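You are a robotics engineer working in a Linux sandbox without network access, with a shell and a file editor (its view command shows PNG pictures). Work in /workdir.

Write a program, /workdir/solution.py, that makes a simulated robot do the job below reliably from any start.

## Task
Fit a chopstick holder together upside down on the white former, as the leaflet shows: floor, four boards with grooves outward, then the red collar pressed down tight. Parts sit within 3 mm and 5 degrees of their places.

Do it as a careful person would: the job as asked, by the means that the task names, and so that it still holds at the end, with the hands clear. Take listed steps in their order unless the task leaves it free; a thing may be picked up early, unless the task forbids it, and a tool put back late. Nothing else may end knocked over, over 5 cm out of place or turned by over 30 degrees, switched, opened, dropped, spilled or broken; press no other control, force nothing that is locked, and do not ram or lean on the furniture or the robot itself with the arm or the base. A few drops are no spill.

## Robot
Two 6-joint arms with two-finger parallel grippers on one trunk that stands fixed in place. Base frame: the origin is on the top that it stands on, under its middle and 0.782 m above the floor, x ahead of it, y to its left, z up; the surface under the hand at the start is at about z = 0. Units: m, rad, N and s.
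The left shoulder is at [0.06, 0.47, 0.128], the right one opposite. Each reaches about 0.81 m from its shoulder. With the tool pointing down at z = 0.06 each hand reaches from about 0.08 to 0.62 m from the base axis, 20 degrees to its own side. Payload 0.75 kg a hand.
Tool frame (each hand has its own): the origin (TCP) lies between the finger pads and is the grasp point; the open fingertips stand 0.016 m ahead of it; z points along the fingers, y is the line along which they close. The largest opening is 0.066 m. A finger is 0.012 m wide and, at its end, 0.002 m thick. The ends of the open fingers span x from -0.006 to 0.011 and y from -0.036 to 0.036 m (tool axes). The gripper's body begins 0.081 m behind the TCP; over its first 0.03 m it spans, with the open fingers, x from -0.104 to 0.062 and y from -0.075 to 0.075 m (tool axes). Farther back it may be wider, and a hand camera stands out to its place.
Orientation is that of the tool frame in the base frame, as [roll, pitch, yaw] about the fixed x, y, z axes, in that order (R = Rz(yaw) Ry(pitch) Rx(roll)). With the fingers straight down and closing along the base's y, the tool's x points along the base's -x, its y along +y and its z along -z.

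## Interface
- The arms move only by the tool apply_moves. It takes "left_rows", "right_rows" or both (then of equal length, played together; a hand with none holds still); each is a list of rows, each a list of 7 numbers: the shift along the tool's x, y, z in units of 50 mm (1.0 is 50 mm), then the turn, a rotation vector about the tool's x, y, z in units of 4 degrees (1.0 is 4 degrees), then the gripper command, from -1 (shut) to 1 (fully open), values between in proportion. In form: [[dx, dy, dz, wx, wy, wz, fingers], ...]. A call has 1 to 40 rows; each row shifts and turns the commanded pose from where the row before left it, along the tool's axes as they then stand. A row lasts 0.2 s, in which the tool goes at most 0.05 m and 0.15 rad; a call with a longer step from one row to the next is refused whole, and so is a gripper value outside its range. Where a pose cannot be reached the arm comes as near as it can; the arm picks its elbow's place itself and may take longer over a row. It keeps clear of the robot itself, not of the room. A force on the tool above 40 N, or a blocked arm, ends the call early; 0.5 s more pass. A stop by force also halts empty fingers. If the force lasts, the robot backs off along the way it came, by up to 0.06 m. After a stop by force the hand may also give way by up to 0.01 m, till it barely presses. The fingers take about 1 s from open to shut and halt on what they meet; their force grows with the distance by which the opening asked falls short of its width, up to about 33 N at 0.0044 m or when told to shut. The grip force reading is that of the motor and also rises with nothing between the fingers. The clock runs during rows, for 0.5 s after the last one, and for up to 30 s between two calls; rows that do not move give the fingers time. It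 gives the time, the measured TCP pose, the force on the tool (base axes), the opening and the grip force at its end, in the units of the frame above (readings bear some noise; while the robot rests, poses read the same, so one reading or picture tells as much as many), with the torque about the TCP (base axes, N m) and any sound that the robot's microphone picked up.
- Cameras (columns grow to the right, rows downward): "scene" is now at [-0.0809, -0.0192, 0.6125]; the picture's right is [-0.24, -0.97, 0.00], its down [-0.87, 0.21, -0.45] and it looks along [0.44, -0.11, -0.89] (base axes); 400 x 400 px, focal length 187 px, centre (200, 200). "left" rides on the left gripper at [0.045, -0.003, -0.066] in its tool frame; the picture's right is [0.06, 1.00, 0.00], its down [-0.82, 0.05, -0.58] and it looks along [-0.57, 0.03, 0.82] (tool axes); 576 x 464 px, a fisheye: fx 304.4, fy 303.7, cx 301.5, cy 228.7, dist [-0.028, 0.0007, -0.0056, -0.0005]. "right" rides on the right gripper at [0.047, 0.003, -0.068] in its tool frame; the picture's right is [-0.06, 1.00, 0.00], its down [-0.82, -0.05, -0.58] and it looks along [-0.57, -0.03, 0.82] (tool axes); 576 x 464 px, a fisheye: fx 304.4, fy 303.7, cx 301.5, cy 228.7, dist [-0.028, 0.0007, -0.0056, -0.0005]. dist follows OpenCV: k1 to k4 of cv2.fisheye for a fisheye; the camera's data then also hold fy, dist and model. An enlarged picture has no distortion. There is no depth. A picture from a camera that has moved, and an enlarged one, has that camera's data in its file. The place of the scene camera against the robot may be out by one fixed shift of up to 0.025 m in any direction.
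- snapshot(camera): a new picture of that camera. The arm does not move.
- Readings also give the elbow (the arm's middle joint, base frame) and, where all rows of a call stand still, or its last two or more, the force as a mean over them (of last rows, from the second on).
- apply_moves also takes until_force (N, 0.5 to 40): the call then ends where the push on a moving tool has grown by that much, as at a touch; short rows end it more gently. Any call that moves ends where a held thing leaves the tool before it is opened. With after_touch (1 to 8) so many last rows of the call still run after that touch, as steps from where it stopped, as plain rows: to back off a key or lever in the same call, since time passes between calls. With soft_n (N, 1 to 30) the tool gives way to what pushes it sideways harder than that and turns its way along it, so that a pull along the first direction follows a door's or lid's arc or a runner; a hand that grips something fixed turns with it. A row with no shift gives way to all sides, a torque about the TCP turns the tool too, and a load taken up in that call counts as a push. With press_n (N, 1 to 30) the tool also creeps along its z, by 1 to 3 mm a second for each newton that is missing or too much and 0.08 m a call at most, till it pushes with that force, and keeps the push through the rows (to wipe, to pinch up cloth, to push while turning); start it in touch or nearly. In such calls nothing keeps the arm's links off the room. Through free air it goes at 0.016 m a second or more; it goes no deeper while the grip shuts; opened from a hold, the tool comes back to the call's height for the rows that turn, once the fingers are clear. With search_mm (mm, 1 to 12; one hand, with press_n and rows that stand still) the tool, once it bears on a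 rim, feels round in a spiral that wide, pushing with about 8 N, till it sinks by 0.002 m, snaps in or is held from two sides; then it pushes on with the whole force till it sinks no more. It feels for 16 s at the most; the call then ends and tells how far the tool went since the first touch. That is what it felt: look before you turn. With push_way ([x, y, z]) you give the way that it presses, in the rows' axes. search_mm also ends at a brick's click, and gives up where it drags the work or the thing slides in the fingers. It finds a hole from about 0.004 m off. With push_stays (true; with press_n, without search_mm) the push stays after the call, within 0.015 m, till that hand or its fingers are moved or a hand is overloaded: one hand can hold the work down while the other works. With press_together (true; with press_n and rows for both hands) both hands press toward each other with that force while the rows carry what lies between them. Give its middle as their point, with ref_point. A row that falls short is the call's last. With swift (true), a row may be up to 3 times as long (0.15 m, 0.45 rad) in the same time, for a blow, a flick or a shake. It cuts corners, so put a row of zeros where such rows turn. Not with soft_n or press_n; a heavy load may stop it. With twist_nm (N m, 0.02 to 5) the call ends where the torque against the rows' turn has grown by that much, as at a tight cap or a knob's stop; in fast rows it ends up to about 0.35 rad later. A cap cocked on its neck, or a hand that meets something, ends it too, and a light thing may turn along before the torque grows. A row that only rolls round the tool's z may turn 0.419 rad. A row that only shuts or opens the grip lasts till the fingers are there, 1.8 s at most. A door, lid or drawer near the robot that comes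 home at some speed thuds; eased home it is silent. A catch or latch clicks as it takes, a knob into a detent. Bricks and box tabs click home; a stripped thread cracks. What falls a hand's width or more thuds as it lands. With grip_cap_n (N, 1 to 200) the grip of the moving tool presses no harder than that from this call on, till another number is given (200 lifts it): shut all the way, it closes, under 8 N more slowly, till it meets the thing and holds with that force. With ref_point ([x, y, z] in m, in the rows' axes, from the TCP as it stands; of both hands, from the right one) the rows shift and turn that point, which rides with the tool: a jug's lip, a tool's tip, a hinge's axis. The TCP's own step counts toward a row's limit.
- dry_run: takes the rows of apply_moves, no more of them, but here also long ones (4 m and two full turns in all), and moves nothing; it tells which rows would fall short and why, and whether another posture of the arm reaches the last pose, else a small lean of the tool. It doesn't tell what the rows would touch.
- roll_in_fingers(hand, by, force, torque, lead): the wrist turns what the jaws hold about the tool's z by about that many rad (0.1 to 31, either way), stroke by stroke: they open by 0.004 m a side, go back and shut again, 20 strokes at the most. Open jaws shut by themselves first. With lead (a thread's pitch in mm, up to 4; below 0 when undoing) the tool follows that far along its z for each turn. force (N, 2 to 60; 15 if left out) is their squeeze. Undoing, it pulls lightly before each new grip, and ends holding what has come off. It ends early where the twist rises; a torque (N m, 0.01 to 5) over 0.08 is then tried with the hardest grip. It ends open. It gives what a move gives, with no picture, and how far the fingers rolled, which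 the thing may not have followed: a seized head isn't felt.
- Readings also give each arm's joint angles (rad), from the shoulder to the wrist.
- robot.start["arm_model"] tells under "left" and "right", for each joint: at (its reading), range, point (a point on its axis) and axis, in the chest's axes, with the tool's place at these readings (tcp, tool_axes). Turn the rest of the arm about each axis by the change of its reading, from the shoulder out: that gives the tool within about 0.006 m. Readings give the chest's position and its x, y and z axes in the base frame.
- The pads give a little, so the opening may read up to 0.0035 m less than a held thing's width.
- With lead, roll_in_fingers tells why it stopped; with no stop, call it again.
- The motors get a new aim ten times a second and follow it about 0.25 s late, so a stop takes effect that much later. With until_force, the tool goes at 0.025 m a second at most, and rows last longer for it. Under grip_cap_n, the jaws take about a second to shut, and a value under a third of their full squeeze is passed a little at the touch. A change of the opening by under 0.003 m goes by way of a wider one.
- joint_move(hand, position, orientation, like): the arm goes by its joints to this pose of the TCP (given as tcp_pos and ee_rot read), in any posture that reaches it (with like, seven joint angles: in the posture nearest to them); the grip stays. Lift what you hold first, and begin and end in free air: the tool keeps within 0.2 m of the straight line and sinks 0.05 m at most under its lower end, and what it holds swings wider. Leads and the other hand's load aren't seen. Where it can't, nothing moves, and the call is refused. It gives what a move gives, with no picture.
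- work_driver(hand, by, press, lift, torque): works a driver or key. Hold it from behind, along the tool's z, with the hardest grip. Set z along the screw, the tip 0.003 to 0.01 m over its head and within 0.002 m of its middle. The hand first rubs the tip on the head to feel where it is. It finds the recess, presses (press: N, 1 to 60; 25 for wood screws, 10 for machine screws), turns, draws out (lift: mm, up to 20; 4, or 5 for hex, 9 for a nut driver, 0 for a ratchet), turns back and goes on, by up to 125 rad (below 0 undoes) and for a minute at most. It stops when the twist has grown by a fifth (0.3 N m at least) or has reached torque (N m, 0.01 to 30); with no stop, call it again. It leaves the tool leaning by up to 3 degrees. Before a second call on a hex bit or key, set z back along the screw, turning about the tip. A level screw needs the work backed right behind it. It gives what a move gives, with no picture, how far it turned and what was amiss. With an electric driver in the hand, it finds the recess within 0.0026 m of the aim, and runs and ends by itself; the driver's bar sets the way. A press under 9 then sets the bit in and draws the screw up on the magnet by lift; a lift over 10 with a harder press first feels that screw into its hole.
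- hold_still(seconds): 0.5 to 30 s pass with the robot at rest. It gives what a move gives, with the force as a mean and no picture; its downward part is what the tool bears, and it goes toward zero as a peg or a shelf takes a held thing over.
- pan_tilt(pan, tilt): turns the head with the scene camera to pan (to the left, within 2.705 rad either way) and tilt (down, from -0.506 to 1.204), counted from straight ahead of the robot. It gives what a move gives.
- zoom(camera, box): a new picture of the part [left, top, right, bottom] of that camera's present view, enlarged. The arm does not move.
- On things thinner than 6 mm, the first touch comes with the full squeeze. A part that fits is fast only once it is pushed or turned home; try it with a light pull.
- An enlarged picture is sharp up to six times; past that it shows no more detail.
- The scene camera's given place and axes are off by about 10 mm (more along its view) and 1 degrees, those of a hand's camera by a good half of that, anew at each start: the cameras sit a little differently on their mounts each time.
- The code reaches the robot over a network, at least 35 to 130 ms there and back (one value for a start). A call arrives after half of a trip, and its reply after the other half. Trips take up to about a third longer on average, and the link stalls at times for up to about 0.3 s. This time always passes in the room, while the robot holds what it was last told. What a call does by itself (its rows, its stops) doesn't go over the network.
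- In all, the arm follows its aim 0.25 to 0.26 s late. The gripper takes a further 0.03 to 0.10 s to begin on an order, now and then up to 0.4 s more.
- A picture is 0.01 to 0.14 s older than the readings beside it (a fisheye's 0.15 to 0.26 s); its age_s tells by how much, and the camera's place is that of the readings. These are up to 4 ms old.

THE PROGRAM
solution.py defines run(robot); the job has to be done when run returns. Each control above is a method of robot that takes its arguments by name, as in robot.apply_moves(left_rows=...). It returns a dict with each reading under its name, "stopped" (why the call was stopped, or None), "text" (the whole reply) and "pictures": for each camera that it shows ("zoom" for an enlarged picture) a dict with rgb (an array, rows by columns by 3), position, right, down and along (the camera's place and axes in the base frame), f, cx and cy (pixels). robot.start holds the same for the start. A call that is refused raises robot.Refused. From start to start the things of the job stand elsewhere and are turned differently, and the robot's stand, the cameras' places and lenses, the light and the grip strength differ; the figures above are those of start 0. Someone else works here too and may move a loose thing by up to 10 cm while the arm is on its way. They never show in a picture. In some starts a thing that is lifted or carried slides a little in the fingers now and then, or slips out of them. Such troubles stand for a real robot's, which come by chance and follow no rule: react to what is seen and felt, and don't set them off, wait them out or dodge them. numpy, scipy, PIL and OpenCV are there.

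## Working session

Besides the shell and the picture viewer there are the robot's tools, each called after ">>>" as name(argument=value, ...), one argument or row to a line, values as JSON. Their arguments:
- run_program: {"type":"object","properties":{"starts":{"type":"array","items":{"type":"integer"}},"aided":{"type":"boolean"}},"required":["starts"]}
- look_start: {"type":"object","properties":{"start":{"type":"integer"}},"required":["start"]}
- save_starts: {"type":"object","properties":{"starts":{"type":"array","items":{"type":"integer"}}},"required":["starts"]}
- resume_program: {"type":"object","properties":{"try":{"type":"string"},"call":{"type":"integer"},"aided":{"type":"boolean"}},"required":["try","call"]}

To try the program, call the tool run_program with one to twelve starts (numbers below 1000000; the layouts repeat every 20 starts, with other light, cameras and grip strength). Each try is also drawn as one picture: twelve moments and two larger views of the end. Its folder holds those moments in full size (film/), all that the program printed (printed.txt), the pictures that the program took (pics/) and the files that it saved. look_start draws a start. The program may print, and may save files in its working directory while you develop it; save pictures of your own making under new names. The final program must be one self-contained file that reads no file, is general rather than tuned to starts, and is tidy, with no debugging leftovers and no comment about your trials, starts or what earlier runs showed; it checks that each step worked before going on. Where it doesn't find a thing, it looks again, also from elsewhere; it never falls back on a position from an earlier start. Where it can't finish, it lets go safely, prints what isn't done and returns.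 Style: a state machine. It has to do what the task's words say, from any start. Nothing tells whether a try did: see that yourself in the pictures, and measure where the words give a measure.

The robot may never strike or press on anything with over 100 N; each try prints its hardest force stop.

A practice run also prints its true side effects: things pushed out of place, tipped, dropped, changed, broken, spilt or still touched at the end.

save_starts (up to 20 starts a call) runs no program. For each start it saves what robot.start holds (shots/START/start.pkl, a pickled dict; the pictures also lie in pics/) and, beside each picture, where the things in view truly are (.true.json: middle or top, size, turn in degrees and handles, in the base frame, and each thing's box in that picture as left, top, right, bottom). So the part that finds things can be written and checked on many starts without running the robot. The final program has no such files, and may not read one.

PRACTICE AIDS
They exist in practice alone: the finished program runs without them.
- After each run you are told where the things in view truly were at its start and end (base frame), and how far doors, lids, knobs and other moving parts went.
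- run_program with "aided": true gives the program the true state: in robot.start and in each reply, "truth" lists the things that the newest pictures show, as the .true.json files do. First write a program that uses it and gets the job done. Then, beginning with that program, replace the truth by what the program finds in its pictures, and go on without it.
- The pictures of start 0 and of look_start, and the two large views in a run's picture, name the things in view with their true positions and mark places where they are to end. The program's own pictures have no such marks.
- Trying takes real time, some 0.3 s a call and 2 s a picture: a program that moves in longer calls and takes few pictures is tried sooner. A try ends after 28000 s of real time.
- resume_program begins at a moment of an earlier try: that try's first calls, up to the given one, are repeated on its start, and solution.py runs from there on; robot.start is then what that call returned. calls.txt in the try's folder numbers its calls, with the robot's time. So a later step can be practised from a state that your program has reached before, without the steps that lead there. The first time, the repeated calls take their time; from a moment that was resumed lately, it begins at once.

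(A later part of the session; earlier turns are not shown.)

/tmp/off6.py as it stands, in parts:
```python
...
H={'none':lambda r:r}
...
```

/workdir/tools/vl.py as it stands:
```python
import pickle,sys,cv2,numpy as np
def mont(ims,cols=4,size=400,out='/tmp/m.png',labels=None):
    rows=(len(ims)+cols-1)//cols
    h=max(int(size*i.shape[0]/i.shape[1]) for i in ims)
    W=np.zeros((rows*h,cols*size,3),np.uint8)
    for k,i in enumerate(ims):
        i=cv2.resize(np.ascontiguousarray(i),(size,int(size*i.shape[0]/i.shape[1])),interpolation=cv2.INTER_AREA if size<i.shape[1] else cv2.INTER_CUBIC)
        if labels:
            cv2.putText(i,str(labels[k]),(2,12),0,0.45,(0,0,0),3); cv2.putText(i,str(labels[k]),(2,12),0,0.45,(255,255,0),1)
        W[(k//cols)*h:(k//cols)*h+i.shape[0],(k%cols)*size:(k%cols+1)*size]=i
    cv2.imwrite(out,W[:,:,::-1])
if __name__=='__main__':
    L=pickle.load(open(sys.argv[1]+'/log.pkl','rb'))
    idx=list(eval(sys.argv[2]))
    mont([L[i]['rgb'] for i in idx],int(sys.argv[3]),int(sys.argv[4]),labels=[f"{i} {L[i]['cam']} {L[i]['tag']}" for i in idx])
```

```bash
cd /workdir && cat src/60_parts.py; sed -n 1,330p src/70_job.py
```

```text
# ---------------------------------------------------------------- where parts rest, belong and are held

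def fingers_at(point, lean, camera_side=1):
    """The tool with its fingertips at a point (mm), leaning toward +x, its camera on side +x or -x."""
    return (shift(*np.array(point) * MM) @ turn("y", lean * DEG) @ turn("z", np.pi * (camera_side > 0))
            @ DOWN @ shift(*-FINGERTIP))


@dataclass(eq=False)
class Hold:
    """A way for a hand to grip a part: the tool's pose in the part's frame and its width there."""
    hand: str
    tool: np.ndarray
    width: float
    can_place: bool = True
    behind: bool = False

    @property
    def opening(self):
        return min(WIDEST, self.width + 22 * MM)


@dataclass(eq=False)
class Kind:
    """A kind of part: the yaws that leave it the same, its usual and odd rests, its holds (best first)."""
    shape: Shape
    symmetry: int
    usual_rests: list
    odd_rests: list
    holds: list

    @property
    def is_board(self):
        return self.symmetry == 1


@dataclass(eq=False)
class Loose:
    """A part that is not in its place yet."""
    kind: Kind
    pose: np.ndarray
    odd: bool


@dataclass(eq=False)
class Load:
    """A part in a hand: its pose there, and where it was taken."""
    shape: Shape
    hold: Hold
    in_hand: np.ndarray
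    origin: np.ndarray


@dataclass(eq=False)
class Step:
    """A place on the former, and where the part in it was last seen (both in the former's frame)."""
    name: str
    kind: Kind
    seat: np.ndarray
    seen: np.ndarray = None
    pushes: int = 0

    @property
    def miss(self):
        """The twist from the seat to the part, about the part's middle."""
        middle = shift(*self.kind.shape.middle)
        return to_twist(inv(self.seat @ middle) @ self.seen @ middle)

    @property
    def seated(self):
        return self.seen is not None and norm(self.miss[:3]) < 3 * MM and norm(self.miss[3:]) < 5 * DEG


def board_kind(shape):
    def holds(hand, x, z, lean, side):
        width = 2 * (shape.points[:, 1].max() - TAPER * z * MM)
        return [Hold(hand, turn("z", np.pi * behind) @ fingers_at((x, 0, z), lean, side), width,
                     lean < 10 and not behind, behind) for behind in (False, True)]

    def from_a_face(hand, z):
        leans = [(62, -1), (80, -1), (45, -1), (62, 1), (90, 1), (100, -1), (45, 1), (110, 1), (120, -1)]
        return [hold for lean, side in leans
                for hold in holds(hand, 5 * abs(np.cos(lean * DEG)) - 2.9, z, lean, side)]

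    top, top_from_behind = holds("right", 1.5, 105, 4, 1)
    odd = [shift(z=z) @ turn("y", side * lean * DEG) for side in (1, -1)
           for lean, z in ((90, 0.009), (70, 0.009), (45, 0.009), (20, 0.012), (108, 0.04))]
    return Kind(shape, 1, [shift(z=TRAY_TOP)], odd,
                [top, *holds("left", -5, 73, 62, -1), *from_a_face("left", 75),
                 top_from_behind, *from_a_face("right", 96), *from_a_face("right", 108)])


def flat_kind(shape, symmetry, level, holds):
    odd = [shift(z=0.005), shift(z=FORMER_TOP + 0.005)]
    odd += [shift(z=0.025) @ turn(axis, tilt * DEG) for tilt in (25, -25, 55, -55)
            for axis in ("y", "x")[:4 // symmetry]]
    return Kind(shape, symmetry, [shift(z=level)], odd, holds)


FLOOR_KIND = flat_kind(FLOOR, 4, PEDESTAL_TOP, [
    Hold("right", fingers_at((x, 0, 5 * np.sin(lean * DEG) - 1.2), lean), 48 * MM)
    for x in (0, 14) for lean in (20, 35, 8, 48)])
COLLAR_KIND = flat_kind(COLLAR, 2, TRAY_TOP, [
    Hold("right", fingers_at((x, 0, 3), lean), 21.6 * MM) for x, lean in ((61, 0), (60, 20), (64, -15))])
NARROW_KIND = board_kind(NARROW)
WIDE_KIND = board_kind(WIDE)

BOARD_ENDS = np.array([[0, 0, 0], [0, 0, 0.1]])
COLLAR_BOTTOM = 62 * MM


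def beside_former(azimuth, radius, z=PLATE_TOP):
    """An upright board in the former's frame, grooves outward."""
    return turn("z", azimuth) @ shift(radius, 0, z)


def leaflet_steps():
    boards = [("right narrow", NARROW_KIND, 270), ("left narrow", NARROW_KIND, 90),
              ("near wide", WIDE_KIND, 180), ("far wide", WIDE_KIND, 360)]
    return ([Step("floor", FLOOR_KIND, shift(z=FORMER_TOP) @ turn("z", -np.pi / 2))]
            + [Step(f"{name} board", kind, beside_former(azimuth * DEG, 32.3 * MM) @ turn("y", -TAPER))
               for name, kind, azimuth in boards]
            + [Step("collar", COLLAR_KIND, shift(z=COLLAR_BOTTOM) @ turn("z", -np.pi / 2))])


# ---------------------------------------------------------------- the job

PARKED = {"left": shift(0.27, 0.40, 0.27) @ DOWN, "right": shift(0.30, -0.50, 0.27) @ DOWN}
BENCH_SPOTS = [(0.29, y, 0.03) for y in (0.13, -0.13, -0.37)]
CALIBRATION_VIEWS = {  # distance from the former; yaw, lean and side lean of the tool in degrees
    "right": [(0.13, 0, 0, 0), (0.11, 90, 10, 0), (0.11, 180, 0, 0), (0.13, 0, 30, 0), (0.13, 0, 0, 35),
              (0.11, -90, 0, 0)],
    "left": [(0.20, -70, 45, 0), (0.23, -90, 55, 0), (0.22, 0, 10, -50), (0.25, 135, -62, 0)]}
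HAND_OVER_STAGES = [shift(x, y, z) @ turn("z", yaw * DEG) for z in (0.055, 0.1, 0.15)
                    for yaw in (140, 165, 115, 90) for x, y in ((0.21, 0), (0.21, -0.04), (0.25, 0))]
MOST_TROUBLES = 14
MOST_STATES = 200
PRESS_FORCE = 25


class State(Enum):
    CALIBRATE = auto()
    SURVEY = auto()
    PICK = auto()
    HAND_OVER = auto()
    PLACE_FLOOR = auto()
    PLACE_BOARD = auto()
    PLACE_COLLAR = auto()
    REVIEW = auto()
    LEAN_BOARD = auto()
    PRESS_COLLAR = auto()
    RECOVER = auto()
    FINISH = auto()


class Job:
    """Each state is the method of its name, which returns the next state or raises Trouble."""

    def __init__(self, robot):
        self.rig = Rig(robot)
        self.left, self.right = self.arms = [self.rig.arms[hand] for hand in HANDS]
        self.faults = (Trouble, robot.Refused)
        self.steps = leaflet_steps()
        self.boards, self.collar = self.steps[1:-1], self.steps[-1]
        self.former = self.former_seen = None
        self.calibrated = set()
        self.loose, self.racks, self.failed = [], [], []
        self.dropped = False
        self.retries = 0

    def run(self):
        state, troubles = State.CALIBRATE, 0
        for _ in range(MOST_STATES):
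            if state is State.FINISH or troubles > MOST_TROUBLES:
                break
            try:
                state = getattr(self, state.name.lower())()
            except self.faults as trouble:
                print(f"Trouble in {state.name}: {trouble}")
                state, troubles = State.RECOVER, troubles + 1
        self.finish()

    # ------------------------------------------------------------ what is known

    @property
    def step(self):
        """The first place on the former that is still empty."""
        return next((step for step in self.steps if step.seen is None), None)

    def assembly(self, former=None, but=None):
        """The former and the parts on it, as (shape, pose)."""
        former = self.former if former is None else former
        return [(FORMER, former)] + [(step.kind.shape, former @ step.seen) for step in self.steps
                                     if step.seen is not None and step is not but]

    def obstacles(self, but=None):
        return (self.assembly() + [(RACK, T) for T in self.racks]
                + [(part.kind.shape, part.pose) for part in self.loose if part is not but])

    # ------------------------------------------------------------ looking

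    def park(self, *arms):
        for arm in arms:
            if arm.off(PARKED[arm.name], HAND.points) > 0.03:
                arm.travel(PARKED[arm.name])

    def hand_view(self, arm, points, margin=0.1):
        return self.rig.mask_fingers(self.rig.look(arm.name, points, margin))

    def view_from_above(self, arm, eye, points):
        """A picture from this place, looking down between the open fingers; None if out of reach."""
        mount = self.rig.calibration.mount(arm.name)[:3, 3]
        goals = [shift(*eye) @ turn("z", yaw_of(self.former) + k * np.pi / 2) @ turn("y", 20 * DEG)
                 @ DOWN @ shift(*-mount) for k in range(4)]
        goals = [goal for goal in goals if arm.reaches(goal)]
        if not goals:
            return None
        arm.fingers = WIDEST
        arm.travel(min(goals, key=lambda goal: abs(arm.joints_for(goal) - arm.joints)[5]))
        return self.hand_view(arm, points, 0.03)

    def bench_views(self):
        """Sets of pictures of the bench: from the head first, then from the hands."""
        self.park(*self.arms)
        yield [self.rig.look("scene", spot, 0.31) for spot in BENCH_SPOTS]
        for arm, side in ((self.right, -1), (self.left, 1)):
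            spots = [np.array([x, side * y, 0]) for x in (0.22, 0.38) for y in (0.07, 0.27)]
            views = [self.view_from_above(arm, spot + (0, 0, 0.32), spot + square(170, 0)) for spot in spots]
            self.park(arm)
            yield [view for view in views if view]

    def find_former(self):
        self.park(*self.arms)
        for spot in sorted(BENCH_SPOTS, key=lambda spot: abs(spot[1] - BENCH_SPOTS[1][1])):
            view = self.rig.look("scene", spot, 0.31)
            for T in view.scan(FORMER, np.eye(4), np.arange(-45, 45, 10) * DEG):
                parts = self.assembly(T)[1:]
                fit = view.find(FORMER, T, spread(6, [1, 1, 6]), parts)
                if fit.support > 0.75:
                    view = self.rig.look("scene", apply(fit.pose, FORMER.points), 0.02)
                    fit = view.find(FORMER, fit.pose, spread(4, 1.5), parts)
                    self.former = shift(*fit.pose[:2, 3]) @ turn("z", yaw_of(fit.pose))
                    return fit
        raise Trouble("the former is not to be seen")

    def looks_like(self, kind, fit):
        """Whether the colours inside the outline suit this kind of part."""
        if kind is COLLAR_KIND:
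            red, green, _ = np.median(fit.view.colours(apply(fit.pose, square(39, 18))), axis=0)
            return red > 1.55 * green
        if kind is FLOOR_KIND:
            face = fit.view.colours(apply(fit.pose, np.r_[circle(9, 5), circle(17, 5)])).mean(1)
            hole = fit.view.colours(apply(fit.pose, circle(2, 5))).mean(1)
            tone = np.median(face)
            return np.mean(np.abs(face - tone) < 0.15 * tone) > 0.8 and np.abs(hole - tone).max() > 0.2 * tone
        red, green, blue = fit.view.colours(apply(fit.pose, block([0], (-15, 0, 15), (48, 66, 84, 100)))).T
        return np.mean((red > 1.55 * blue) & (green > 1.15 * blue)) > 0.6

    def right_way_round(self, kind, fit):
        """The fitted pose, with a board's grooves on the side where the picture has them."""
        T, half_turn = fit.pose, turn("z", np.pi)
        if not kind.is_board:
            return T
        if apply(inv(T), fit.view.pose[:3, 3])[0] < 0:
            T = T @ half_turn
        return T if fit.view.shows_lines(kind.shape, T, self.assembly()) else T @ half_turn

    def is_known(self, shape, T):
        middle = apply(T, shape.middle)
        return any(norm(apply(P, other.middle) - middle) < 20 * MM for other, P in self.obstacles()
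                   if other is not FORMER)

    def search(self, kind, view, rests):
        """Note the parts of this kind that the picture shows resting in one of these ways."""
        shape, usual = kind.shape, rests is kind.usual_rests
        sigma = spread([5, 5, 2], [1, 1, 7]) if usual else spread(7, 9)
        yaws = np.arange(0, 360 / kind.symmetry, 9 if kind is COLLAR_KIND or not usual else 15) * DEG
        guesses = [T for rest in rests for T in view.scan(shape, rest, yaws, 6 if usual else 3)]
        fits = [view.find(shape, T, sigma) for T in guesses if not self.is_known(shape, T)]
        for fit in sorted(fits, key=lambda fit: -fit.support)[:5]:
            if fit.support < 0.62 or self.is_known(shape, fit.pose) or not self.looks_like(kind, fit):
                continue
            close = view
            if view.camera == "scene":
                close = self.rig.look("scene", apply(fit.pose, shape.points), 0.03)
            others = self.obstacles()
            fit = close.find(shape, fit.pose, spread(2, 2) if usual else spread(6, 4), others)
            rival = {NARROW: WIDE, WIDE: NARROW}.get(shape)
            if fit.support < 0.72 or rival and close.find(
                    rival, fit.pose, spread(5, 3), others).support > fit.support:
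                continue
            T = self.right_way_round(kind, fit)
            odd = tilt_of(T) > 8 * DEG or abs(T[2, 3] - kind.usual_rests[0][2, 3]) > 10 * MM
            self.loose.append(Loose(kind, T, odd))
            if kind.is_board and not odd and apart(T, self.former) > 0.08:
                self.racks = [P for P in self.racks if apart(P, T) > 0.02] + [T]

    def sight(self, arm, shape, T, sigma, others):
        fit = self.hand_view(arm, apply(T, shape.points)).find(shape, T, sigma, others)
        if fit.support < 0.62:
            raise Trouble("the part is not where it was")
        return fit

    def measure_load(self, arm, view=None):
        """See how the part sits in the fingers now."""
        load = arm.load
        view = view or self.hand_view(arm, apply(arm.load_pose, load.shape.points))
        tool, pinch = self.rig.tool_in(view), apply(inv(load.in_hand), FINGERTIP)
        fits = [view.find(load.shape, tool @ load.in_hand, sigma, self.assembly(), pinch)
                for sigma in (spread(1, 1.5), spread([4, 1, 4], [3, 7, 3]))]
        fit = fits[1] if fits[1].support > fits[0].support + 0.03 else fits[0]
        if fit.support < 0.55:
            raise Trouble("the part is not where it was in the fingers")
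        load.in_hand = inv(tool) @ fit.pose

    def locate(self, arm):
        """The former as this hand sees it now; the load is measured in the same picture."""
        points = np.r_[apply(arm.load_pose, arm.load.shape.points),
                       apply(self.former, np.r_[square(47, 22), square(25, 114)])]
        view = self.hand_view(arm, points, 0.05)
        self.measure_load(arm, view)
        fit = view.find(FORMER, self.former, spread(1.5, [0.3, 0.3, 0.6]),
                        self.assembly()[1:] + [(arm.load.shape, arm.load_pose)])
        if fit.support < 0.5:
            raise Trouble("the former is not where it was")
        return fit.pose

    # ------------------------------------------------------------ gripping and setting down

    def has_room(self, hold, tools, others, gap):
        """Whether the hand reaches these poses and keeps clear of the bench and the others there."""
        return (self.rig.arms[hold.hand].reaches(*tools)
                and apply(tools[0], np.concatenate(HAND.pieces[2:]))[:, 2].min() > 0.02
                and all(hand_shape(hold.opening).gap(tool, others) > gap for tool in tools))

    def exchange(self, kind, held, others):
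        """Where and how the other hand could take over a board that is held like this, or None."""
        for hold in kind.holds:
            if hold.hand == held.hand or HAND.gap(held.tool, [(HAND, hold.tool)]) < 3 * MM:
                continue
            if not (hold.can_place or hold.hand == "left" and self.exchange(kind, hold, others)):
                continue
            for stage in HAND_OVER_STAGES:
                T = stage @ turn("z", np.pi * (hold if hold.hand == "left" else held).behind)
                if kind.shape.gap(T, others) > 15 * MM and all(
                        self.has_room(h, [T @ h.tool, shift(z=0.04) @ T @ h.tool],
                                      others + [(TRUNK, np.eye(4))], 5 * MM) for h in (hold, held)):
                    return T, hold
        return None

    def ways_to_take(self, part):
        """The grips that an arm can get on the part without touching anything else, best first."""
        kind, others = part.kind, self.obstacles(part)
        poses = [part.pose @ turn("z", 2 * np.pi * k / kind.symmetry) for k in range(kind.symmetry)]
        poses.sort(key=lambda T: abs(wrap(yaw_of(T) + 110 * DEG)))
        lowest = apply(part.pose, np.concatenate(kind.shape.pieces))[:, 2].min()
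        for hold, T in ((hold, T) for hold in kind.holds for T in poses):
            tool = T @ hold.tool
            if (tool[2, 2] < -0.35 and abs(tool[2, 1]) < 0.6 and apply(tool, FINGERTIP)[2] > lowest - 1 * MM
                    and self.has_room(hold, [shift(z=z) @ tool for z in (0, 0.015, 0.03, 0.05)], others, -0.5 * MM)
                    and (hold.can_place or self.exchange(kind, hold, others))):
                yield hold, T

    @staticmethod
    def stand_off(part, hold):
        """The shift from the grip to where the fingertips are just clear of the part."""
        tool = part.pose @ hold.tool
        depth = apply(part.pose, part.kind.shape.points)[:, 2].max() - apply(tool, FINGERTIP)[2]
        if part.odd:
            return shift(*-tool[:3, 2] * (np.clip(depth, 0, 0.015) + 0.008))
        return shift(z=np.clip(depth, 0, 0.05) + 0.008)

    def hover(self, arm, part, hold, others):
        """Go above the grip and look at the part from there; false if it is the other way round."""
        arm.fingers = hold.opening
        arm.travel(shift(z=0.037) @ self.stand_off(part, hold) @ part.pose @ hold.tool)
        fit = self.sight(arm, part.kind.shape, part.pose, spread(7, 6 if part.odd else [2.5, 2.5, 4]), others)
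        part.pose = self.right_way_round(part.kind, fit)
        return alike(part.pose, fit.pose)

    def take(self, arm, part, hold, others):
        """Come down on the part by sight and grip it."""
        shape, T, stand_off = part.kind.shape, part.pose, self.stand_off(part, hold)
        for _ in range(3):
            goal = stand_off @ T @ hold.tool
            arm.move(shift(z=max(0, arm.pose[2, 3] - goal[2, 3])) @ goal, goal, step=12 * MM)
            arm.settle(goal)
            T = self.sight(arm, shape, T, spread(2, 1.5), others).pose
            if arm.off(stand_off @ T @ hold.tool, [FINGERTIP]) < 2 * MM:
                break
        arm.move(T @ hold.tool, step=6 * MM)
        arm.settle(T @ hold.tool, tries=4)
        T = self.sight(arm, shape, T, spread(2, 1.5), others).pose
        if apart(arm.pose, T @ hold.tool) > 3.5 * MM:
            raise Trouble("the fingers did not get round the part")
        in_hand = inv(arm.pose) @ T
        arm.grip(0)
        if not -4.5 * MM < arm.opening - hold.width < 2.5 * MM:
            arm.grip(hold.opening)
            raise Trouble("the fingers did not shut on the part")
        arm.load = Load(shape, hold, in_hand, T)

    @staticmethod
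    def let_go(arm):
        arm.grip(arm.load.hold.opening)
        arm.load = None
        arm.rise(0.03, 8 * MM)

    def withdraw(self, arm):
        """Open the hand and take it away from a board that the other one holds."""
        arm.load = None
        arm.grip(WIDEST)
        arm.move(arm.pose @ shift(z=-0.05), step=10 * MM)
        arm.move(shift(y=0.08 if arm is self.left else -0.08, z=0.04) @ arm.pose)
        self.park(arm)

    def transport(self, arm, T):
        """Carry an upright load straight to a pose where the way is free, else over the top."""
        load, goal, others = arm.load, arm.holding(T), self.obstacles()
        if tilt_of(arm.load_pose) < 20 * DEG and all(
                min(HAND.gap(P, others), load.shape.gap(P @ load.in_hand, others)) > 10 * MM
                for P in arm.line(arm.pose, goal, 0.015)):
            arm.move(goal)
        else:
            arm.travel(goal)

    def align(self, arm, place, points):
        """Bring the load to a place in the former's frame by sight; returns the former as last seen."""
        former = self.locate(arm)
        for allowed in (0.9, 1.1, 1.4, 1.8, 2.2):
            arm.bring(former @ place, points)
            former = self.locate(arm)
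            if arm.off(arm.holding(former @ place), apply(arm.load.in_hand, points)) < allowed * MM:
                return former
        raise Trouble("the part would not line up with its place")

    def set_upright(self, arm, place, outward):
        """Stand the board on the former's plate and let go once it is seen to be down and plumb."""
        former = self.align(arm, shift(*outward * 1.5 * MM) @ place @ shift(z=0.014), BOARD_ENDS)
        for slack in (1, 1, 1.3, 1.6, 2):
            arm.bring(former @ shift(*outward * 0.5 * MM) @ place @ shift(z=0.004), BOARD_ENDS)
            arm.carry(former @ place @ shift(z=-2.5 * MM), step=2 * MM)
            former = self.locate(arm)
            miss = to_twist(inv(former @ place) @ arm.load_pose)
            if (np.abs(miss) < slack * spread([2, 1.2, 1.5], [1, 0.9, 2])).all():
                seen = inv(former) @ arm.load_pose
                self.let_go(arm)
                return seen
        raise Trouble("the board would not stand")

    def next_for_load(self, arm):
        if not arm.load.hold.can_place:
            return State.HAND_OVER
```

```bash
cd /workdir && sed -n 330,622p src/70_job.py; cat dev/hooks.py; cat tools/sum.sh tools/build.sh
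```

```text
            return State.HAND_OVER
        return {FLOOR: State.PLACE_FLOOR, COLLAR: State.PLACE_COLLAR}.get(arm.load.shape, State.PLACE_BOARD)

    # ------------------------------------------------------------ the states

    def calibrate(self):
        rig, calibration = self.rig, self.rig.calibration
        fit = self.find_former()
        if not self.calibrated:
            calibration.set_former(self.former)
            rig.learn("former", fit)
        for arm in (arm for arm in (self.right, self.left) if arm not in self.calibrated):
            count = 0
            for distance, yaw, lean, side in CALIBRATION_VIEWS[arm.name]:
                goal = arm.raised(shift(*apply(self.former, (0, 0, 0.08))) @ turn("z", yaw * DEG)
                                  @ turn("x", side * DEG) @ turn("y", -lean * DEG) @ DOWN
                                  @ shift(0.04, 0, -distance))
                if not arm.reaches(goal):
                    continue
                arm.travel(goal)
                fingers = finger_shape(arm.opening)
                view = rig.look(arm.name, np.r_[apply(self.former, FORMER.points),
                                                apply(goal, fingers.points)], 0.12)
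                if count < 2:
                    fit = view.find(fingers, rig.tool_in(view), spread(7, 1))
                    if fit.support > 0.75:
                        rig.learn("fingers", fit)
                rig.mask_fingers(view)
                guesses = view.scan(FORMER, np.eye(4), yaw_of(self.former) + np.arange(-12, 13, 6) * DEG, 2)
                fit = best(view.find(FORMER, T, spread(7, [3, 3, 4])) for T in guesses + [self.former])
                if fit.support > 0.75:
                    rig.learn("former", fit)
                    self.former, count = calibration.former, count + 1
            if count < 2:
                raise Trouble(f"the {arm.name} hand's camera does not see the former")
            self.calibrated.add(arm)
            self.park(arm)
        return State.SURVEY

    def survey(self):
        """Find the loose parts; if the next one is missing, look harder and from elsewhere."""
        needed = [step.kind for step in self.steps if step.seen is None]
        self.loose = []

        def missing(kind):
            return needed.count(kind) - sum(part.kind is kind for part in self.loose)

        for views in self.bench_views():
            for kind, view in ((kind, view) for kind in dict.fromkeys(needed) for view in views):
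                if missing(kind) > 0:
                    self.search(kind, view, kind.usual_rests)
            for view in views:
                if missing(needed[0]) > 0:
                    self.search(needed[0], view, needed[0].odd_rests)
            if missing(needed[0]) <= 0:
                break
        if not any(part.kind is needed[0] for part in self.loose):
            raise Trouble(f"the {self.step.name} is not to be seen")
        return State.PICK

    def pick(self):
        parts = [part for part in self.loose if part.kind is self.step.kind]
        if not parts:
            return State.SURVEY
        ways = [(part, *way) for part in parts for way in islice(self.ways_to_take(part), 1 + len(self.failed))]
        if not ways:
            raise Trouble(f"no hand can get a grip on the {self.step.name}")

        def rank(way):
            part, hold, T = way
            failures = sum(alike(T @ hold.tool, tool) for tool in self.failed) // (1 if part.odd else 2)
            return failures, not part.odd, part.kind.holds.index(hold), T[0, 3]

        part, hold, T = min(ways, key=rank)
        arm, others = self.rig.arms[hold.hand], self.obstacles(part)
        self.failed.append(T @ hold.tool)
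        self.park(*(other for other in self.arms if other is not arm))
        part.pose = T
        if not self.hover(arm, part, hold, others):
            return State.PICK
        self.take(arm, part, hold, others)
        self.loose.remove(part)
        self.failed, self.retries, self.dropped = [], 0, False
        arm.rise(0.045, 8 * MM)
        self.measure_load(arm)
        return self.next_for_load(arm)

    def hand_over(self):
        """Pass a board that cannot be placed as it is held to the other hand."""
        giver, taker = self.arms if self.left.load else self.arms[::-1]
        kind = self.step.kind
        plan = self.exchange(kind, giver.load.hold, self.obstacles())
        if not plan:
            raise Trouble("there is no room to pass the board on")
        stage, hold = plan
        self.transport(giver, stage)
        self.measure_load(giver)
        if tilt_of(giver.load_pose) > 3 * DEG:
            giver.carry(stage)
        part = Loose(kind, giver.load_pose, taker is self.left)
        others = [(finger_shape(giver.opening), giver.pose)]
        if not self.hover(taker, part, hold, others):
            raise Trouble("the board's grooves are on its other side")
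        self.take(taker, part, hold, others)
        self.withdraw(giver)
        self.measure_load(taker)
        return self.next_for_load(taker)

    def place_floor(self):
        arm, step = self.right, self.step
        arm.travel(arm.holding(self.former @ shift(z=0.03) @ step.seat))
        former = self.align(arm, shift(z=0.009) @ step.seat, [(0, 0, 0)])
        arm.carry(former @ step.seat, step=3 * MM)
        seen = inv(self.locate(arm)) @ arm.load_pose
        if norm(seen[:2, 3]) > 1.8 * MM:
            raise Trouble("the floor's hole is not over the pin")
        self.let_go(arm)
        step.seen = step.seat
        return State.REVIEW

    def place_board(self):
        """Carry the board round the former to its side and stand it in the slot."""
        arm, step = self.right, self.step
        held = inv(self.former) @ arm.load_pose
        begin, end = ((np.arctan2(T[1, 3], T[0, 3]) - np.pi / 4) % (2 * np.pi) + np.pi / 4
                      for T in (held, step.seat))
        begin = np.clip(begin, 80 * DEG, 380 * DEG)
        orbit = [self.former @ beside_former(azimuth, 0.095, 0.05) @ turn("y", -14 * DEG)
                 for azimuth in np.linspace(begin, end, int(abs(begin - end) / 0.22) + 2)]
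        place = beside_former(end, 32.7 * MM) @ turn("y", -0.6 * DEG)
        if norm(held[:2, 3]) > 0.08:
            self.transport(arm, pose(arm.load_pose[:3, :3], orbit[0][:3, 3]))
        arm.carry(pose(arm.load_pose[:3, :3], orbit[0][:3, 3]), *orbit)
        self.measure_load(arm)
        arm.carry(self.former @ place @ shift(0.012, 0, 0.024), step=10 * MM)
        step.seen = self.set_upright(arm, place, np.array([np.cos(end), np.sin(end), 0]))
        return State.REVIEW

    def place_collar(self):
        """Hook one corner over the boards that stand out most, draw them in, level out and slide down."""
        arm, step = self.right, self.collar
        out = sum(board.miss[4] * board.seat[:3, 0] for board in self.boards)
        x, y = np.where(out[:2] + (-0.5 * DEG, 0.5 * DEG) > 0, 1, -1)

        def at(offset, z, dip):
            return (shift(x * offset * MM, y * offset * MM, z * MM)
                    @ from_twist(np.array([0, 0, 0, -y, x, 0]) * dip * DEG) @ pose(step.seat[:3, :3]))

        arm.travel(arm.holding(self.former @ at(0, 158, 0)))
        former = self.align(arm, at(6, 148, 9), [(0, 0, 0)])
        arm.bring(former @ at(6, 135, 9), [(0, 0, 0)])
        arm.carry(former @ at(-4, 135, 9), former @ at(-3.5, 128, 4), step=2 * MM)
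        for place in (at(-2, 122, 0), at(0, 110, 0), at(0, 85, 0), at(0, 67, 0)):
            arm.carry(former @ place, step=3 * MM)
            former = self.locate(arm)
            seen = inv(former) @ arm.load_pose
            if seen[2, 3] > place[2, 3] + 5 * MM or tilt_of(seen) > 5 * DEG:
                raise Trouble("the collar caught on a board")
        arm.carry(former @ step.seat, step=2 * MM)
        self.let_go(arm)
        step.seen = step.seat
        return State.REVIEW

    def review(self):
        """Look down on the former and see where each part is; that decides what comes next."""
        view = self.view_from_above(self.right, apply(self.former, (0, 0, 0.268)),
                                    apply(self.former, square(58, 130)))
        fit = view and view.find(FORMER, self.former, spread(1.5, [0.2, 0.2, 0.6]), self.assembly()[1:])
        if not fit or fit.support < 0.45:
            raise Trouble("the former is not where it was")
        self.former_seen = former = fit.pose
        for step in [step for step in self.steps if step.seen is not None or step is self.step and self.dropped]:
            shape, others = step.kind.shape, self.assembly(former, but=step)
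            if step.kind.is_board:
                fit = best(view.find(shape, former @ step.seat @ turn("y", lean * DEG),
                                     spread([0.4, 1.5, 1], [0.5, 2, 0.7]), others, (0, 0, 0))
                           for lean in (0, 3, 9, 15, 21))
            else:
                sigma = spread([0.7, 0.7, 3], 2) if step is self.collar else spread(0.6, [1, 1, 3])
                fit = view.find(shape, former @ step.seat, sigma, others)
            if fit.support > 0.62:
                self.dropped = self.dropped and step.seen is not None
                step.seen = inv(former) @ fit.pose
            else:
                step.seen, step.pushes, self.dropped = None, 0, True
        if self.dropped:
            return State.SURVEY
        if self.collar.seen is None:
            return State.LEAN_BOARD if self.board_to_lean() else State.PICK
        if self.collar.pushes == 0 or not self.collar.seated and self.collar.pushes < 4:
            return State.PRESS_COLLAR
        return State.FINISH

    def board_to_lean(self):
        """A board that was just set, has tipped outward, or stands upright opposite another."""
        for board, opposite in zip(self.boards, (self.boards[k] for k in (1, 0, 3, 2))):
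            if board.seen is None or board.miss[4] < 1.5 * DEG:
                continue
            both = opposite.seen is not None and opposite.miss[4] > 1.5 * DEG
            if board.pushes < (6 if board.miss[4] > 4.5 * DEG else 3 if both else 1):
                return board
        return None

    def lean_board(self):
        """Push the board against the former with shut fingertips, and leave it slowly."""
        arm, board = self.right, self.board_to_lean()
        board.pushes += 1

        def at(lean):
            edge = apply(self.former_seen @ board.seat @ turn("y", lean), (BOARD_THICKNESS / 2, 0, 0.109))
            return shift(*edge) @ turn("z", yaw_of(self.former @ board.seat)) @ fingers_at((7.9, 0, -8), 0)

        lean = board.miss[4]
        arm.grip(0.5 * MM)
        arm.travel(at(lean + 5 * DEG))
        arm.settle(at(lean + 5 * DEG), within=1 * MM)
        arm.move(*map(at, np.linspace(lean + 2 * DEG, -0.8 * DEG, 4)), step=1 * MM, rest=2)
        arm.move(at(1.3 * DEG), step=0.25 * MM)
        arm.move(at(5 * DEG), step=0.7 * MM)
        arm.move(shift(z=0.04) @ at(8 * DEG))
        return State.REVIEW

    def press_collar(self):
        """Straddle the boards with the open fingers and press on both sides of the collar at once."""
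        arm, collar = self.right, self.collar
        yaw = (270, 180)[collar.pushes % 2] * DEG
        collar.pushes += 1
        touch = (self.former_seen @ shift(z=collar.seen[2, 3] + COLLAR_HEIGHT) @ turn("z", yaw)
                 @ fingers_at((0, 0, 0), 0))
        arm.travel(shift(z=0.06) @ touch)
        arm.settle(shift(z=0.06) @ touch)
        arm.move(shift(z=0.006) @ touch, step=6 * MM, rest=3)
        idle = arm.reading("ft_force")[2]
        for _ in range(16):
            arm.send([shift(z=-z * MM) @ arm.aim for z in (1.5, 3)], rest=3)
            if arm.reading("ft_force")[2] - idle > PRESS_FORCE:
                break
        arm.send(arm.line(arm.aim, arm.read_pose(), 5 * MM))
        arm.move(shift(z=0.07) @ touch, step=6 * MM)
        return State.REVIEW

    def recover(self):
        """Find out what the hands still hold, get them into free air, and go on from there."""
        for arm in self.arms:
            if arm.load and arm.opening < arm.load.hold.width - 8 * MM:
                arm.load, self.dropped = None, True
        self.retries += 1
        for arm, other in (self.arms, self.arms[::-1]):
            if other.load and apart(arm.pose, other.pose) < 0.12:
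                self.withdraw(arm)
        for arm in sorted(self.arms, key=lambda arm: -arm.pose[2, 3]):
            if not arm.load:
                self.park(arm)
                arm.grip(WIDEST)
        if len(self.calibrated) < 2:
            return State.CALIBRATE
        for arm in (arm for arm in self.arms if arm.load):
            if self.retries > 2:
                self.put_down(arm)
                break
            arm.rise(0.03, 5 * MM)
            self.measure_load(arm)
            return self.next_for_load(arm)
        self.find_former()
        self.loose = []
        return State.REVIEW

    def put_down(self, arm):
        """Put the load back where it was taken; a board that was passed over goes on the ledge."""
        load = arm.load
        self.retries = 0
        place = load.origin
        if arm is self.right and load.shape in (NARROW, WIDE) and tilt_of(place) < 30 * DEG:
            place = self.former @ beside_former(-np.pi / 2, 57 * MM)
        arm.travel(arm.holding(shift(z=0.03) @ place))
        arm.bring(shift(z=0.022) @ place, [(0, 0, 0)])
        arm.carry(place, step=4 * MM)
        self.let_go(arm)

    def finish(self):
        for arm in (self.right, self.left):
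            for action in (self.put_down, self.let_go, self.park, self.park):
                try:
                    if arm.load or action == self.park:
                        action(arm)
                except self.faults as trouble:
                    print(f"Trouble while clearing the {arm.name} hand: {trouble}")
        undone = [step.name for step in self.steps if not step.seated]
        print(f"Not in place: {', '.join(undone)}." if undone else "The holder is fitted together.")


def run(robot):
    Job(robot).run()


# ---- development hooks
import pickle as _pk, time as _tm
np.set_printoptions(suppress=True, linewidth=200, precision=2)
_LOG=[]; _MOVES=[]
def sh(T):
    v=to_twist(T); return '['+' '.join('%.1f'%a for a in v[:3]*1e3)+' | '+' '.join('%.1f'%a for a in np.degrees(v[3:]))+']'
def _name(shape):
    return next((k for k,v in globals().items() if v is shape),'fingers')
_look=Rig.look
def _look2(self,camera,*a,**k):
    v=_look(self,camera,*a,**k); v.n=len(_LOG)
    _LOG.append(dict(cam=camera,call=self.robot._n,f=v.f,cx=v.centre[0]+.5,cy=v.centre[1]+.5,pose=v.pose.copy(),joints=v.joints,fits=[],tag=getattr(self,'tag',''),x=self.calibration.x.copy(),mounts=self.calibration.mounts,former=self.calibration.former,
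       state={k:w for k,w in self.state.items() if k not in('pictures','text')}))
    return v
Rig.look=_look2
_find=View.find
def _find2(self,shape,expected,sigma,others=(),pivot=None,**k):
    f=_find(self,shape,expected,sigma,others,pivot,**k)
    _LOG[self.n]['fits'].append(dict(shape=_name(shape),expected=expected,sigma=sigma,others=[(_name(s),T) for s,T in others],pivot=pivot,pose=self.pose.copy(),in_camera=f.in_camera,support=f.support,information=f.information,mask=np.packbits(self.masked)))
    print('    . pic',self.n,self.camera,_name(shape),'sup %.2f'%f.support,'d',sh(inv(expected)@f.pose))
    return f
View.find=_find2
_send=Arm.send
def _send2(self,*a,**k):
    q0=self.joints; a0=self.linkage.joints(self.aim)
    try: r=_send(self,*a,**k)
    except Trouble:
        print('    ! call',self.rig.robot._n,self.name,'at',sh(self.pose),[l for l in self.rig.state['text'].split('\n') if not l.startswith(('t:','left_','right_','chest','head'))]); raise
    st=self.rig.state
    if self.rig.tag=='press_collar': print('    press z %.1f aim %.1f'%(apply(self.pose,FINGERTIP)[2]*1e3,(self.aim[2,3]-self.read_pose()[2,3])*1e3),self.reading('ft_force'),self.opening)
    _MOVES.append(dict(hand=self.name,call=self.rig.robot._n,q0=q0,a0=a0,aims=np.array([self.linkage.joints(T) for T in a[0]]),a1=self.linkage.joints(self.aim),q1=self.joints,force=self.reading('ft_force'),opening=self.opening,tag=getattr(self.rig,'tag','')))
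    extra=[l for l in st['text'].split('\n') if not any(l.startswith(w) for w in('t:','left_','right_','chest','head','left joints','right joints'))]
    if r or extra: print('    ! call',self.rig.robot._n,self.name,r,extra)
    return r
Arm.send=_send2
_settle=Arm.settle
def _settle2(self,goal,points=(FINGERTIP,),*a,**k):
    n=self.rig.robot._n; o=self.off(goal,points); r=_settle(self,goal,points,*a,**k)
    print('    ~ settle',self.name,'%.1f -> %.1f in %d'%(o*1e3,self.off(goal,points)*1e3,self.rig.robot._n-n),'call',self.rig.robot._n); return r
Arm.settle=_settle2
_grip=Arm.grip
def _grip2(self,*a,**k):
    T=self.pose; r=_grip(self,*a,**k)
    print('    # grip',self.name,'%.1f'%(self.opening*1e3),'F',self.reading('grasp_force'),'moved',sh(inv(T)@self.pose),'call',self.rig.robot._n); return r
Arm.grip=_grip2
def _wrap_state(name):
    f=getattr(Job,name)
    def g(self):
        self.rig.tag=name; print('>>',name,self.step.name if self.step else '','call',self.rig.robot._n,'pic',len(_LOG),'t',self.rig.state['t'])
        try: return f(self)
        finally:
            if name=='review': print('   REVIEW',' '.join('[%.1f %.1f %.1f|%.1f %.1f %.1f]'%(*(s.miss[:3]*1e3),*np.degrees(s.miss[3:])) for s in self.steps if s.seen is not None))
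            if name=='survey': print('   LOOSE',[(_name(p.kind.shape),sh(p.pose),bool(p.odd)) for p in self.loose])
    setattr(Job,name,g)
for _s in State:
    _wrap_state(_s.name.lower())
_ml=Job.measure_load
def _ml2(self,arm,*a):
    A=arm.load.in_hand; _ml(self,arm,*a); B=arm.load.in_hand
    d=apply(inv(B),FINGERTIP)-apply(inv(A),FINGERTIP); r=to_twist(inv(A)@B)[3:]
    if norm(d)>2.5e-3 or norm(r)>2.5*DEG: print('   SLID',_name(arm.load.shape),'pic',len(_LOG)-1,d*1e3,np.degrees(r),'tips now',apply(inv(B),FINGERTIP)*1e3)
Job.measure_load=_ml2
_loc=Job.locate
def _loc2(self,arm):
    F=_loc(self,arm); print('    = held vs seat',sh(inv(F@self.step.seat)@arm.load_pose),arm.reading('ft_force')); return F
Job.locate=_loc2
_run=run
def run(robot):
    t=_tm.process_time()
    import sys; sys.stdout=open('out.txt','w',buffering=1)
    try: _run(robot)
    finally:
        _pk.dump(_LOG,open('views.pkl','wb')); _pk.dump(_MOVES,open('moves.pkl','wb')); print('cpu %.0f s, %d pictures'%(_tm.process_time()-t,len(_LOG)))
#!/bin/bash
# sum.sh RUNPREFIX : short account of each try
for d in /workdir/runs/$1*; do echo "== $(basename $d): $(grep '^>>' $d/out.txt | awk '{printf "%s ", $2}' | sed 's/place_//g; s/review/r/g; s/lean_board/L/g; s/hand_over/H/g; s/calibrate/C/g; s/survey/S/g; s/pick/P/g;s/press_collar/press/g;s/recover/REC/g')"
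grep -E 'Trouble|SLID|^    !|INJECT|Not in place|fitted together' $d/out.txt | cut -c1-${2:-170}; grep REVIEW $d/out.txt | tail -1; tail -1 $d/out.txt; done
#!/bin/bash
# build.sh [extra files...]  -> solution.py
cd /workdir; cat src/[0-9]*.py "$@" > solution.py; python3 -m py_compile solution.py && wc -l solution.py
```

```bash
cd /workdir && cat /tmp/off6.py; cat /tmp/lag.py; ls runs; ls runs/016_start7 | head -30; head -c 1500 runs/016_start7/calls.txt; cat tools/rep.py dev/lib.py
```

```text
import sys; sys.path.insert(0,'/workdir/dev')
from lib import *
np.set_printoptions(precision=1)
U=np.r_[[.05]*3,[4*DEG]*3]; D=[]
for run,s in (('016_start7',7),('016_start2',2),('015_start2',2)):
  d=pickle.load(open(f'/workdir/shots/{s}/start.pkl','rb')); L=Linkage(d['arm_model']['right'],np.array(d['chest position']))
  ms=[m for m in pickle.load(open(f'/workdir/runs/{run}/moves.pkl','rb')) if m['hand']=='right']
  A=L.forward(ms[0]['a0'])
  for m in ms:
        m['rows']=[]
        for q in m['aims']:
            aim=L.forward(q); v=to_twist(inv(A)@aim); count=int(max(norm(v[:3])/.048,norm(v[3:])/.145))+1
            for left in range(count,0,-1):
                v=to_twist(inv(A)@aim)/left; A=A@from_twist(v); m['rows'].append(v/U)
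  D.append((L,ms))
H={'none':lambda r:r}
for t in (.001,.002,.004,.006,.01,.02):
    H['s%g'%t]=lambda r,t=t:r*np.r_[[norm(r[:3])>t]*3,1,1,1]
    H['t%g'%t]=lambda r,t=t:r*np.r_[1,1,1,[norm(r[3:])>t]*3]
    H['b%g'%t]=lambda r,t=t:r*(abs(r).max()>t)
    H['c%g'%t]=lambda r,t=t:r*(abs(r)>t)
for name,h in H.items():
    o=[]
    for L,ms in D:
        B=L.forward(ms[0]['a0']); out=[]
        for m in ms:
            for r in m['rows']: B=B@from_twist(h(r)*U)
            out.append(wrap(L.joints(B)-m['q1'])*1e3)
        o.append(np.std(out,axis=0)[[0,2,5]])
    print(name,np.ravel(o),end=' | ' if name[0] in 'sb' else '\n')
L,ms=D[0]
print([(m['call'],int(wrap(m['a1']-m['q1'])[0]*1e3*norm((L.frames(m['q1'])[1][:3,3]-L.shoulder)[:2])*10)/10) for m in ms][::4])
import sys; sys.path.insert(0,'/workdir/dev')
from lib import *
np.set_printoptions(precision=1)
for run in sys.argv[1:]:
  M=pickle.load(open(f'/workdir/runs/{run}/moves.pkl','rb'))
  for hand in HANDS:
    for name,sel in (('fast',lambda m:len(m['aims'])>=3 and abs(m['aims'][-1]-m['aims'][-2]).max()>.04),('slow',lambda m:len(m['aims'])>=3 and abs(m['aims'][-1]-m['aims'][-2]).max()<=.04),('nudge',lambda m:len(m['aims'])==1)):
        ms=[m for m in M if m['hand']==hand and sel(m) and m['tag'] not in('recover','finish','press_collar') and abs(m['force'][2])<5]
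        if len(ms)<4: continue
        lag=np.array([wrap(m['a1']-m['q1']) for m in ms])*1e3
        if name=='nudge': D=np.array([wrap(m['q1']-m['q0']) for m in ms]); ok=abs(D)>.0025
        else:
            D=np.array([wrap(m['aims'][-1]-m['aims'][-3]) for m in ms]); D2=np.array([wrap(m['aims'][-1]-m['aims'][-2]) for m in ms]); ok=(abs(D)>(0.04 if name=='fast' else .012))&(D*D2>0)
        f=lambda s:' '.join('%5.1f±%3.1f'%(np.median(lag[k,j]),lag[k,j].std()) if (k:=ok[:,j]&(D[:,j]*s>0)).sum()>1 else '    -    ' for j in range(6))
        print(run[4:],hand[0],name.ljust(5),'up',f(1),'| dn',f(-1))
002_start0
003_start7
004_start0
005_start0
005_start1
006_start1
007_start0
008_start0
008_start12
008_start19
008_start7
009_start0
010_start0
011_start1
011_start2
012_start19
012_start2
012_start7
013_start2
014_start2
015_start2
016_start2
016_start7
017_start2
calls.txt
film
film.png
moves.pkl
out.txt
pics
printed.txt
solution.py
views.pkl
1 0.8 s joint_move
2 2.8 s apply_moves
3 3.5 s joint_move
4 5.5 s apply_moves
5 5.5 s zoom
6 6.0 s zoom
7 9.7 s apply_moves
8 9.7 s zoom
9 14.6 s apply_moves
10 14.7 s zoom
11 19.5 s apply_moves
12 19.5 s zoom
13 27.4 s apply_moves
14 27.5 s zoom
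15 30.6 s apply_moves
16 30.7 s zoom
17 36.3 s apply_moves
18 36.4 s zoom
19 40.9 s apply_moves
20 45.4 s apply_moves
21 45.5 s zoom
22 48.2 s apply_moves
23 48.3 s zoom
24 52.9 s apply_moves
25 53.0 s zoom
26 62.1 s apply_moves
27 63.3 s apply_moves
28 63.3 s zoom
29 72.8 s apply_moves
30 74.5 s apply_moves
31 74.5 s zoom
32 74.6 s zoom
33 74.6 s zoom
34 75.0 s zoom
35 75.8 s zoom
36 76.0 s zoom
37 76.2 s zoom
38 77.0 s zoom
39 77.3 s zoom
40 77.4 s zoom
41 77.6 s zoom
42 78.5 s zoom
43 78.7 s zoom
44 81.2 s zoom
45 86.2 s apply_moves
46 86.2 s zoom
47 87.9 s apply_moves
48 88.9 s apply_moves
49 89.8 s apply_moves
50 90.8 s apply_moves
51 91.8 s apply_moves
52 92.7 s apply_moves
53 93.7 s apply_moves
54 94.6 s apply_moves
55 95.6 s apply_moves
56 96.6 s apply_moves
57 97.5 s apply_moves
58 97.6 s zoom
59 98.9 s apply_moves
60 99.8 s apply_moves
61 100.8 s apply_moves
62 101.8 s apply_moves
63 102.7 s apply_moves
64 102.8 s zoom
65 104.5 s apply_moves
66 106.4 s apply_moves
67 106.5 s zoom
68 109.2 s apply_moves
69 109.3 s zoom
70 110.7 s apply_moves
71 111.6 s apply_moves
72 111.7 s zoom
73 113.2 s apply_moves
74 113.3 s zoom
75 114.9 s apply_moves
76 116.4 s apply_moves
77 121.2 s apply_moves
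78 121.3 s zoom
79 128.1 s apply_moves
def rep(p,*pairs):
    p='/workdir/'+p; s=open(p).read()
    for a,b in zip(pairs[::2],pairs[1::2]):
        assert s.count(a)==1,(s.count(a),a)
        s=s.replace(a,b)
    open(p,'w').write(s)
def between(p,a,b,new):
    p='/workdir/'+p; s=open(p).read(); assert s.count(a)==1,a; i=s.index(a); j=s.index(b,i); open(p,'w').write(s[:i]+new+s[j:])
import sys,glob,pickle,time,json
sys.path[:0]=['/workdir/tools']
from vl import mont
for _f in sorted(glob.glob('/workdir/src/[0-9]*.py')): exec(compile(open(_f).read(),_f,'exec'))
np.set_printoptions(suppress=True,linewidth=200,precision=2)
def sh(T):
    v=to_twist(T); return ' '.join('%7.2f'%a for a in np.r_[v[:3]*1e3,np.degrees(v[3:])])
def camT(p):
    R=np.c_[p['right'],p['down'],p['along']]; u,_,v=np.linalg.svd(R); return pose(u@v,p['position'])
def toolT(st,h): return pose(Rotation.from_euler('xyz',st[h+'_ee_rot']).as_matrix(),st[h+'_tcp_pos'])
def draw(view,shape,Tc,others=(),im=None,s=2,col=(0,255,0),most=200):
    if im is None: im=cv2.resize(view.rgb,None,fx=s,fy=s,interpolation=cv2.INTER_CUBIC)
    u=view.pixels(apply(Tc,shape.points[view.visible(shape,Tc,others,most)]))
    for q in u: cv2.circle(im,tuple(int(x) for x in np.round(((q+.5)*s-.5)*8)),8*s,col,-1,cv2.LINE_AA,3)
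    return im
def fit_geometry(build,g,views,Ts,fixed=(),reaches=(8,6,5,4,3,3,2),extra=None):
    """build(**g mm) -> (edges, lines, pieces)"""
    names=[k for k in g if k not in fixed]; g=dict(g)
    for r in reaches:
        S=Shape(*build(**g)); E=np.array(list(build(**g)[0])+list(build(**g)[1]),float)
        s=norm(S.points-E[S.owner,0],axis=1)/norm(E[S.owner,1]-E[S.owner,0],axis=1)
        dP=[]
        for k in names:
            b=build(**{**g,k:g[k]+1e-3}); d=(np.array(list(b[0])+list(b[1]),float)-E)/1e-3
            dP.append(d[S.owner,0]*(1-s[:,None])+d[S.owner,1]*s[:,None])
        dP=np.array(dP); A=[];y=[];w=[]
        for i,(v,T) in enumerate(zip(views,Ts)):
            idx=v.visible(S,T,(),500); u,n,_=v.normals(T,S.points[idx],S.ways[idx]); o,c=v.edge_offsets(u,n,S.dark[idx],r)
            J=v.jacobian(T,S.points[idx],n); a=np.zeros((len(idx),len(names)+6*len(views)))
            a[:,:len(names)]=np.einsum('kij,ij->ik',dP[:,idx],J[:,:3]); a[:,len(names)+6*i:len(names)+6*i+6]=J*[1e-3,1e-3,1e-3,.02,.02,.02]
            A.append(a);y.append(o);w.append(np.clip(c/.025-.4,0,1))
        A=np.vstack(A);y=np.concatenate(y);w=np.concatenate(w); x=np.zeros(A.shape[1])
        for _ in range(10):
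            W=w/(1+((y-A@x)/(r/3))**2); x=np.linalg.solve(A.T@(A*W[:,None])+np.eye(len(x))*.3,A.T@(W*y))
        for k,d in zip(names,x): g[k]+=d
        Ts=[T@from_twist(x[len(names)+6*i:len(names)+6*i+6]*[1e-3,1e-3,1e-3,.02,.02,.02]) for i,T in enumerate(Ts)]
    print({k:round(float(v),2) for k,v in g.items()},'med',np.median(abs(y-A@x)[w>.5]).round(2))
    return g,Ts
from PIL import Image
def load(run):
    run=run if run.startswith("/") else "/workdir/runs/"+run.replace("runs/","")
    log=pickle.load(open(run+'/views.pkl','rb')); fs=sorted(glob.glob(run+'/pics/*_zoom.png'),key=lambda f:int(f.split('/')[-1].split('_')[0]))
    for e,f in zip(log,fs): e['file']=f
    return log
def view_of(e):
    rgb=np.array(Image.open(e['file']).convert('RGB')) if 'png' not in e else cv2.imdecode(e['png'],1)
    return View(dict(rgb=rgb,f=e['f'],cx=e['cx'],cy=e['cy']),e['pose'],e['cam'],e['joints'])
```

View /workdir/start0/pics/000_scene.png

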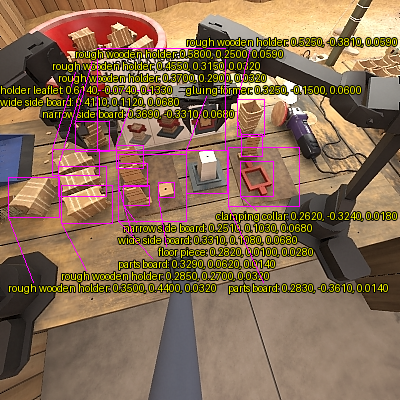

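```bash
cd /workdir && python3 - <<'E'
s=open('/tmp/off6.py').read()
a=s.index("for t in (.001"); b=s.index("for name,h in H")
s=s[:a]+'''for t in (.002,.003,.0035,.004,.0045,.005,.0055,.006):
    H['c%g'%t]=lambda r,t=t:r*(abs(r)>t)
for t in (.004,.005):
    H['xs%g'%t]=lambda r,t=t:r*((abs(r)>t)|(np.arange(6)>2))
H['r2']=lambda r:r.round(2); H['r3']=lambda r:r.round(3)
'''+s[b:]
s=s[:s.index("L,ms=D[0]")]
open('/tmp/off7.py','w').write(s)
E
python3 /tmp/off7.py
```

```text
none [11.4 16.9 12.2  4.5  9.2  6.   6.2 12.5 10.3]
c0.002 [12.8 18.4 13.   5.8 10.4  6.9  6.3 12.2  9.6]
c0.003 [11.6 18.3 12.   5.5  8.9  6.8  5.8 11.3  9. ]
c0.0035 [10.6 18.4 11.   4.8  8.7  5.5  6.4 12.5  9.6]
c0.004 [ 5.1 16.   4.8  3.7 10.4  4.7  5.9 12.4  9.6]
c0.0045 [ 6.  18.   6.9  3.7 10.1  4.4  6.2 14.  10.1]
c0.005 [ 7.2 19.3  8.   4.7 10.4  5.   6.5 16.  11. ]
c0.0055 [ 9.9 21.5 10.8  6.2 11.4  6.6  6.1 14.6 10.5]
c0.006 [ 7.4 22.8  7.6  7.1 11.5  7.5  6.5 14.6 10.4]
xs0.004 [ 4.9 18.1  5.3  3.8  9.9  4.9  6.6 12.3  9.8]
xs0.005 [ 6.5 21.   6.2  5.  10.7  5.5  7.4 15.9 11.5]
r2 [25.1 25.9 30.6  9.5 21.9 12.7 22.7 43.7 29.8]
r3 [15.9 19.1 16.8  6.5 12.4  8.   6.5 14.4 10.7]
```

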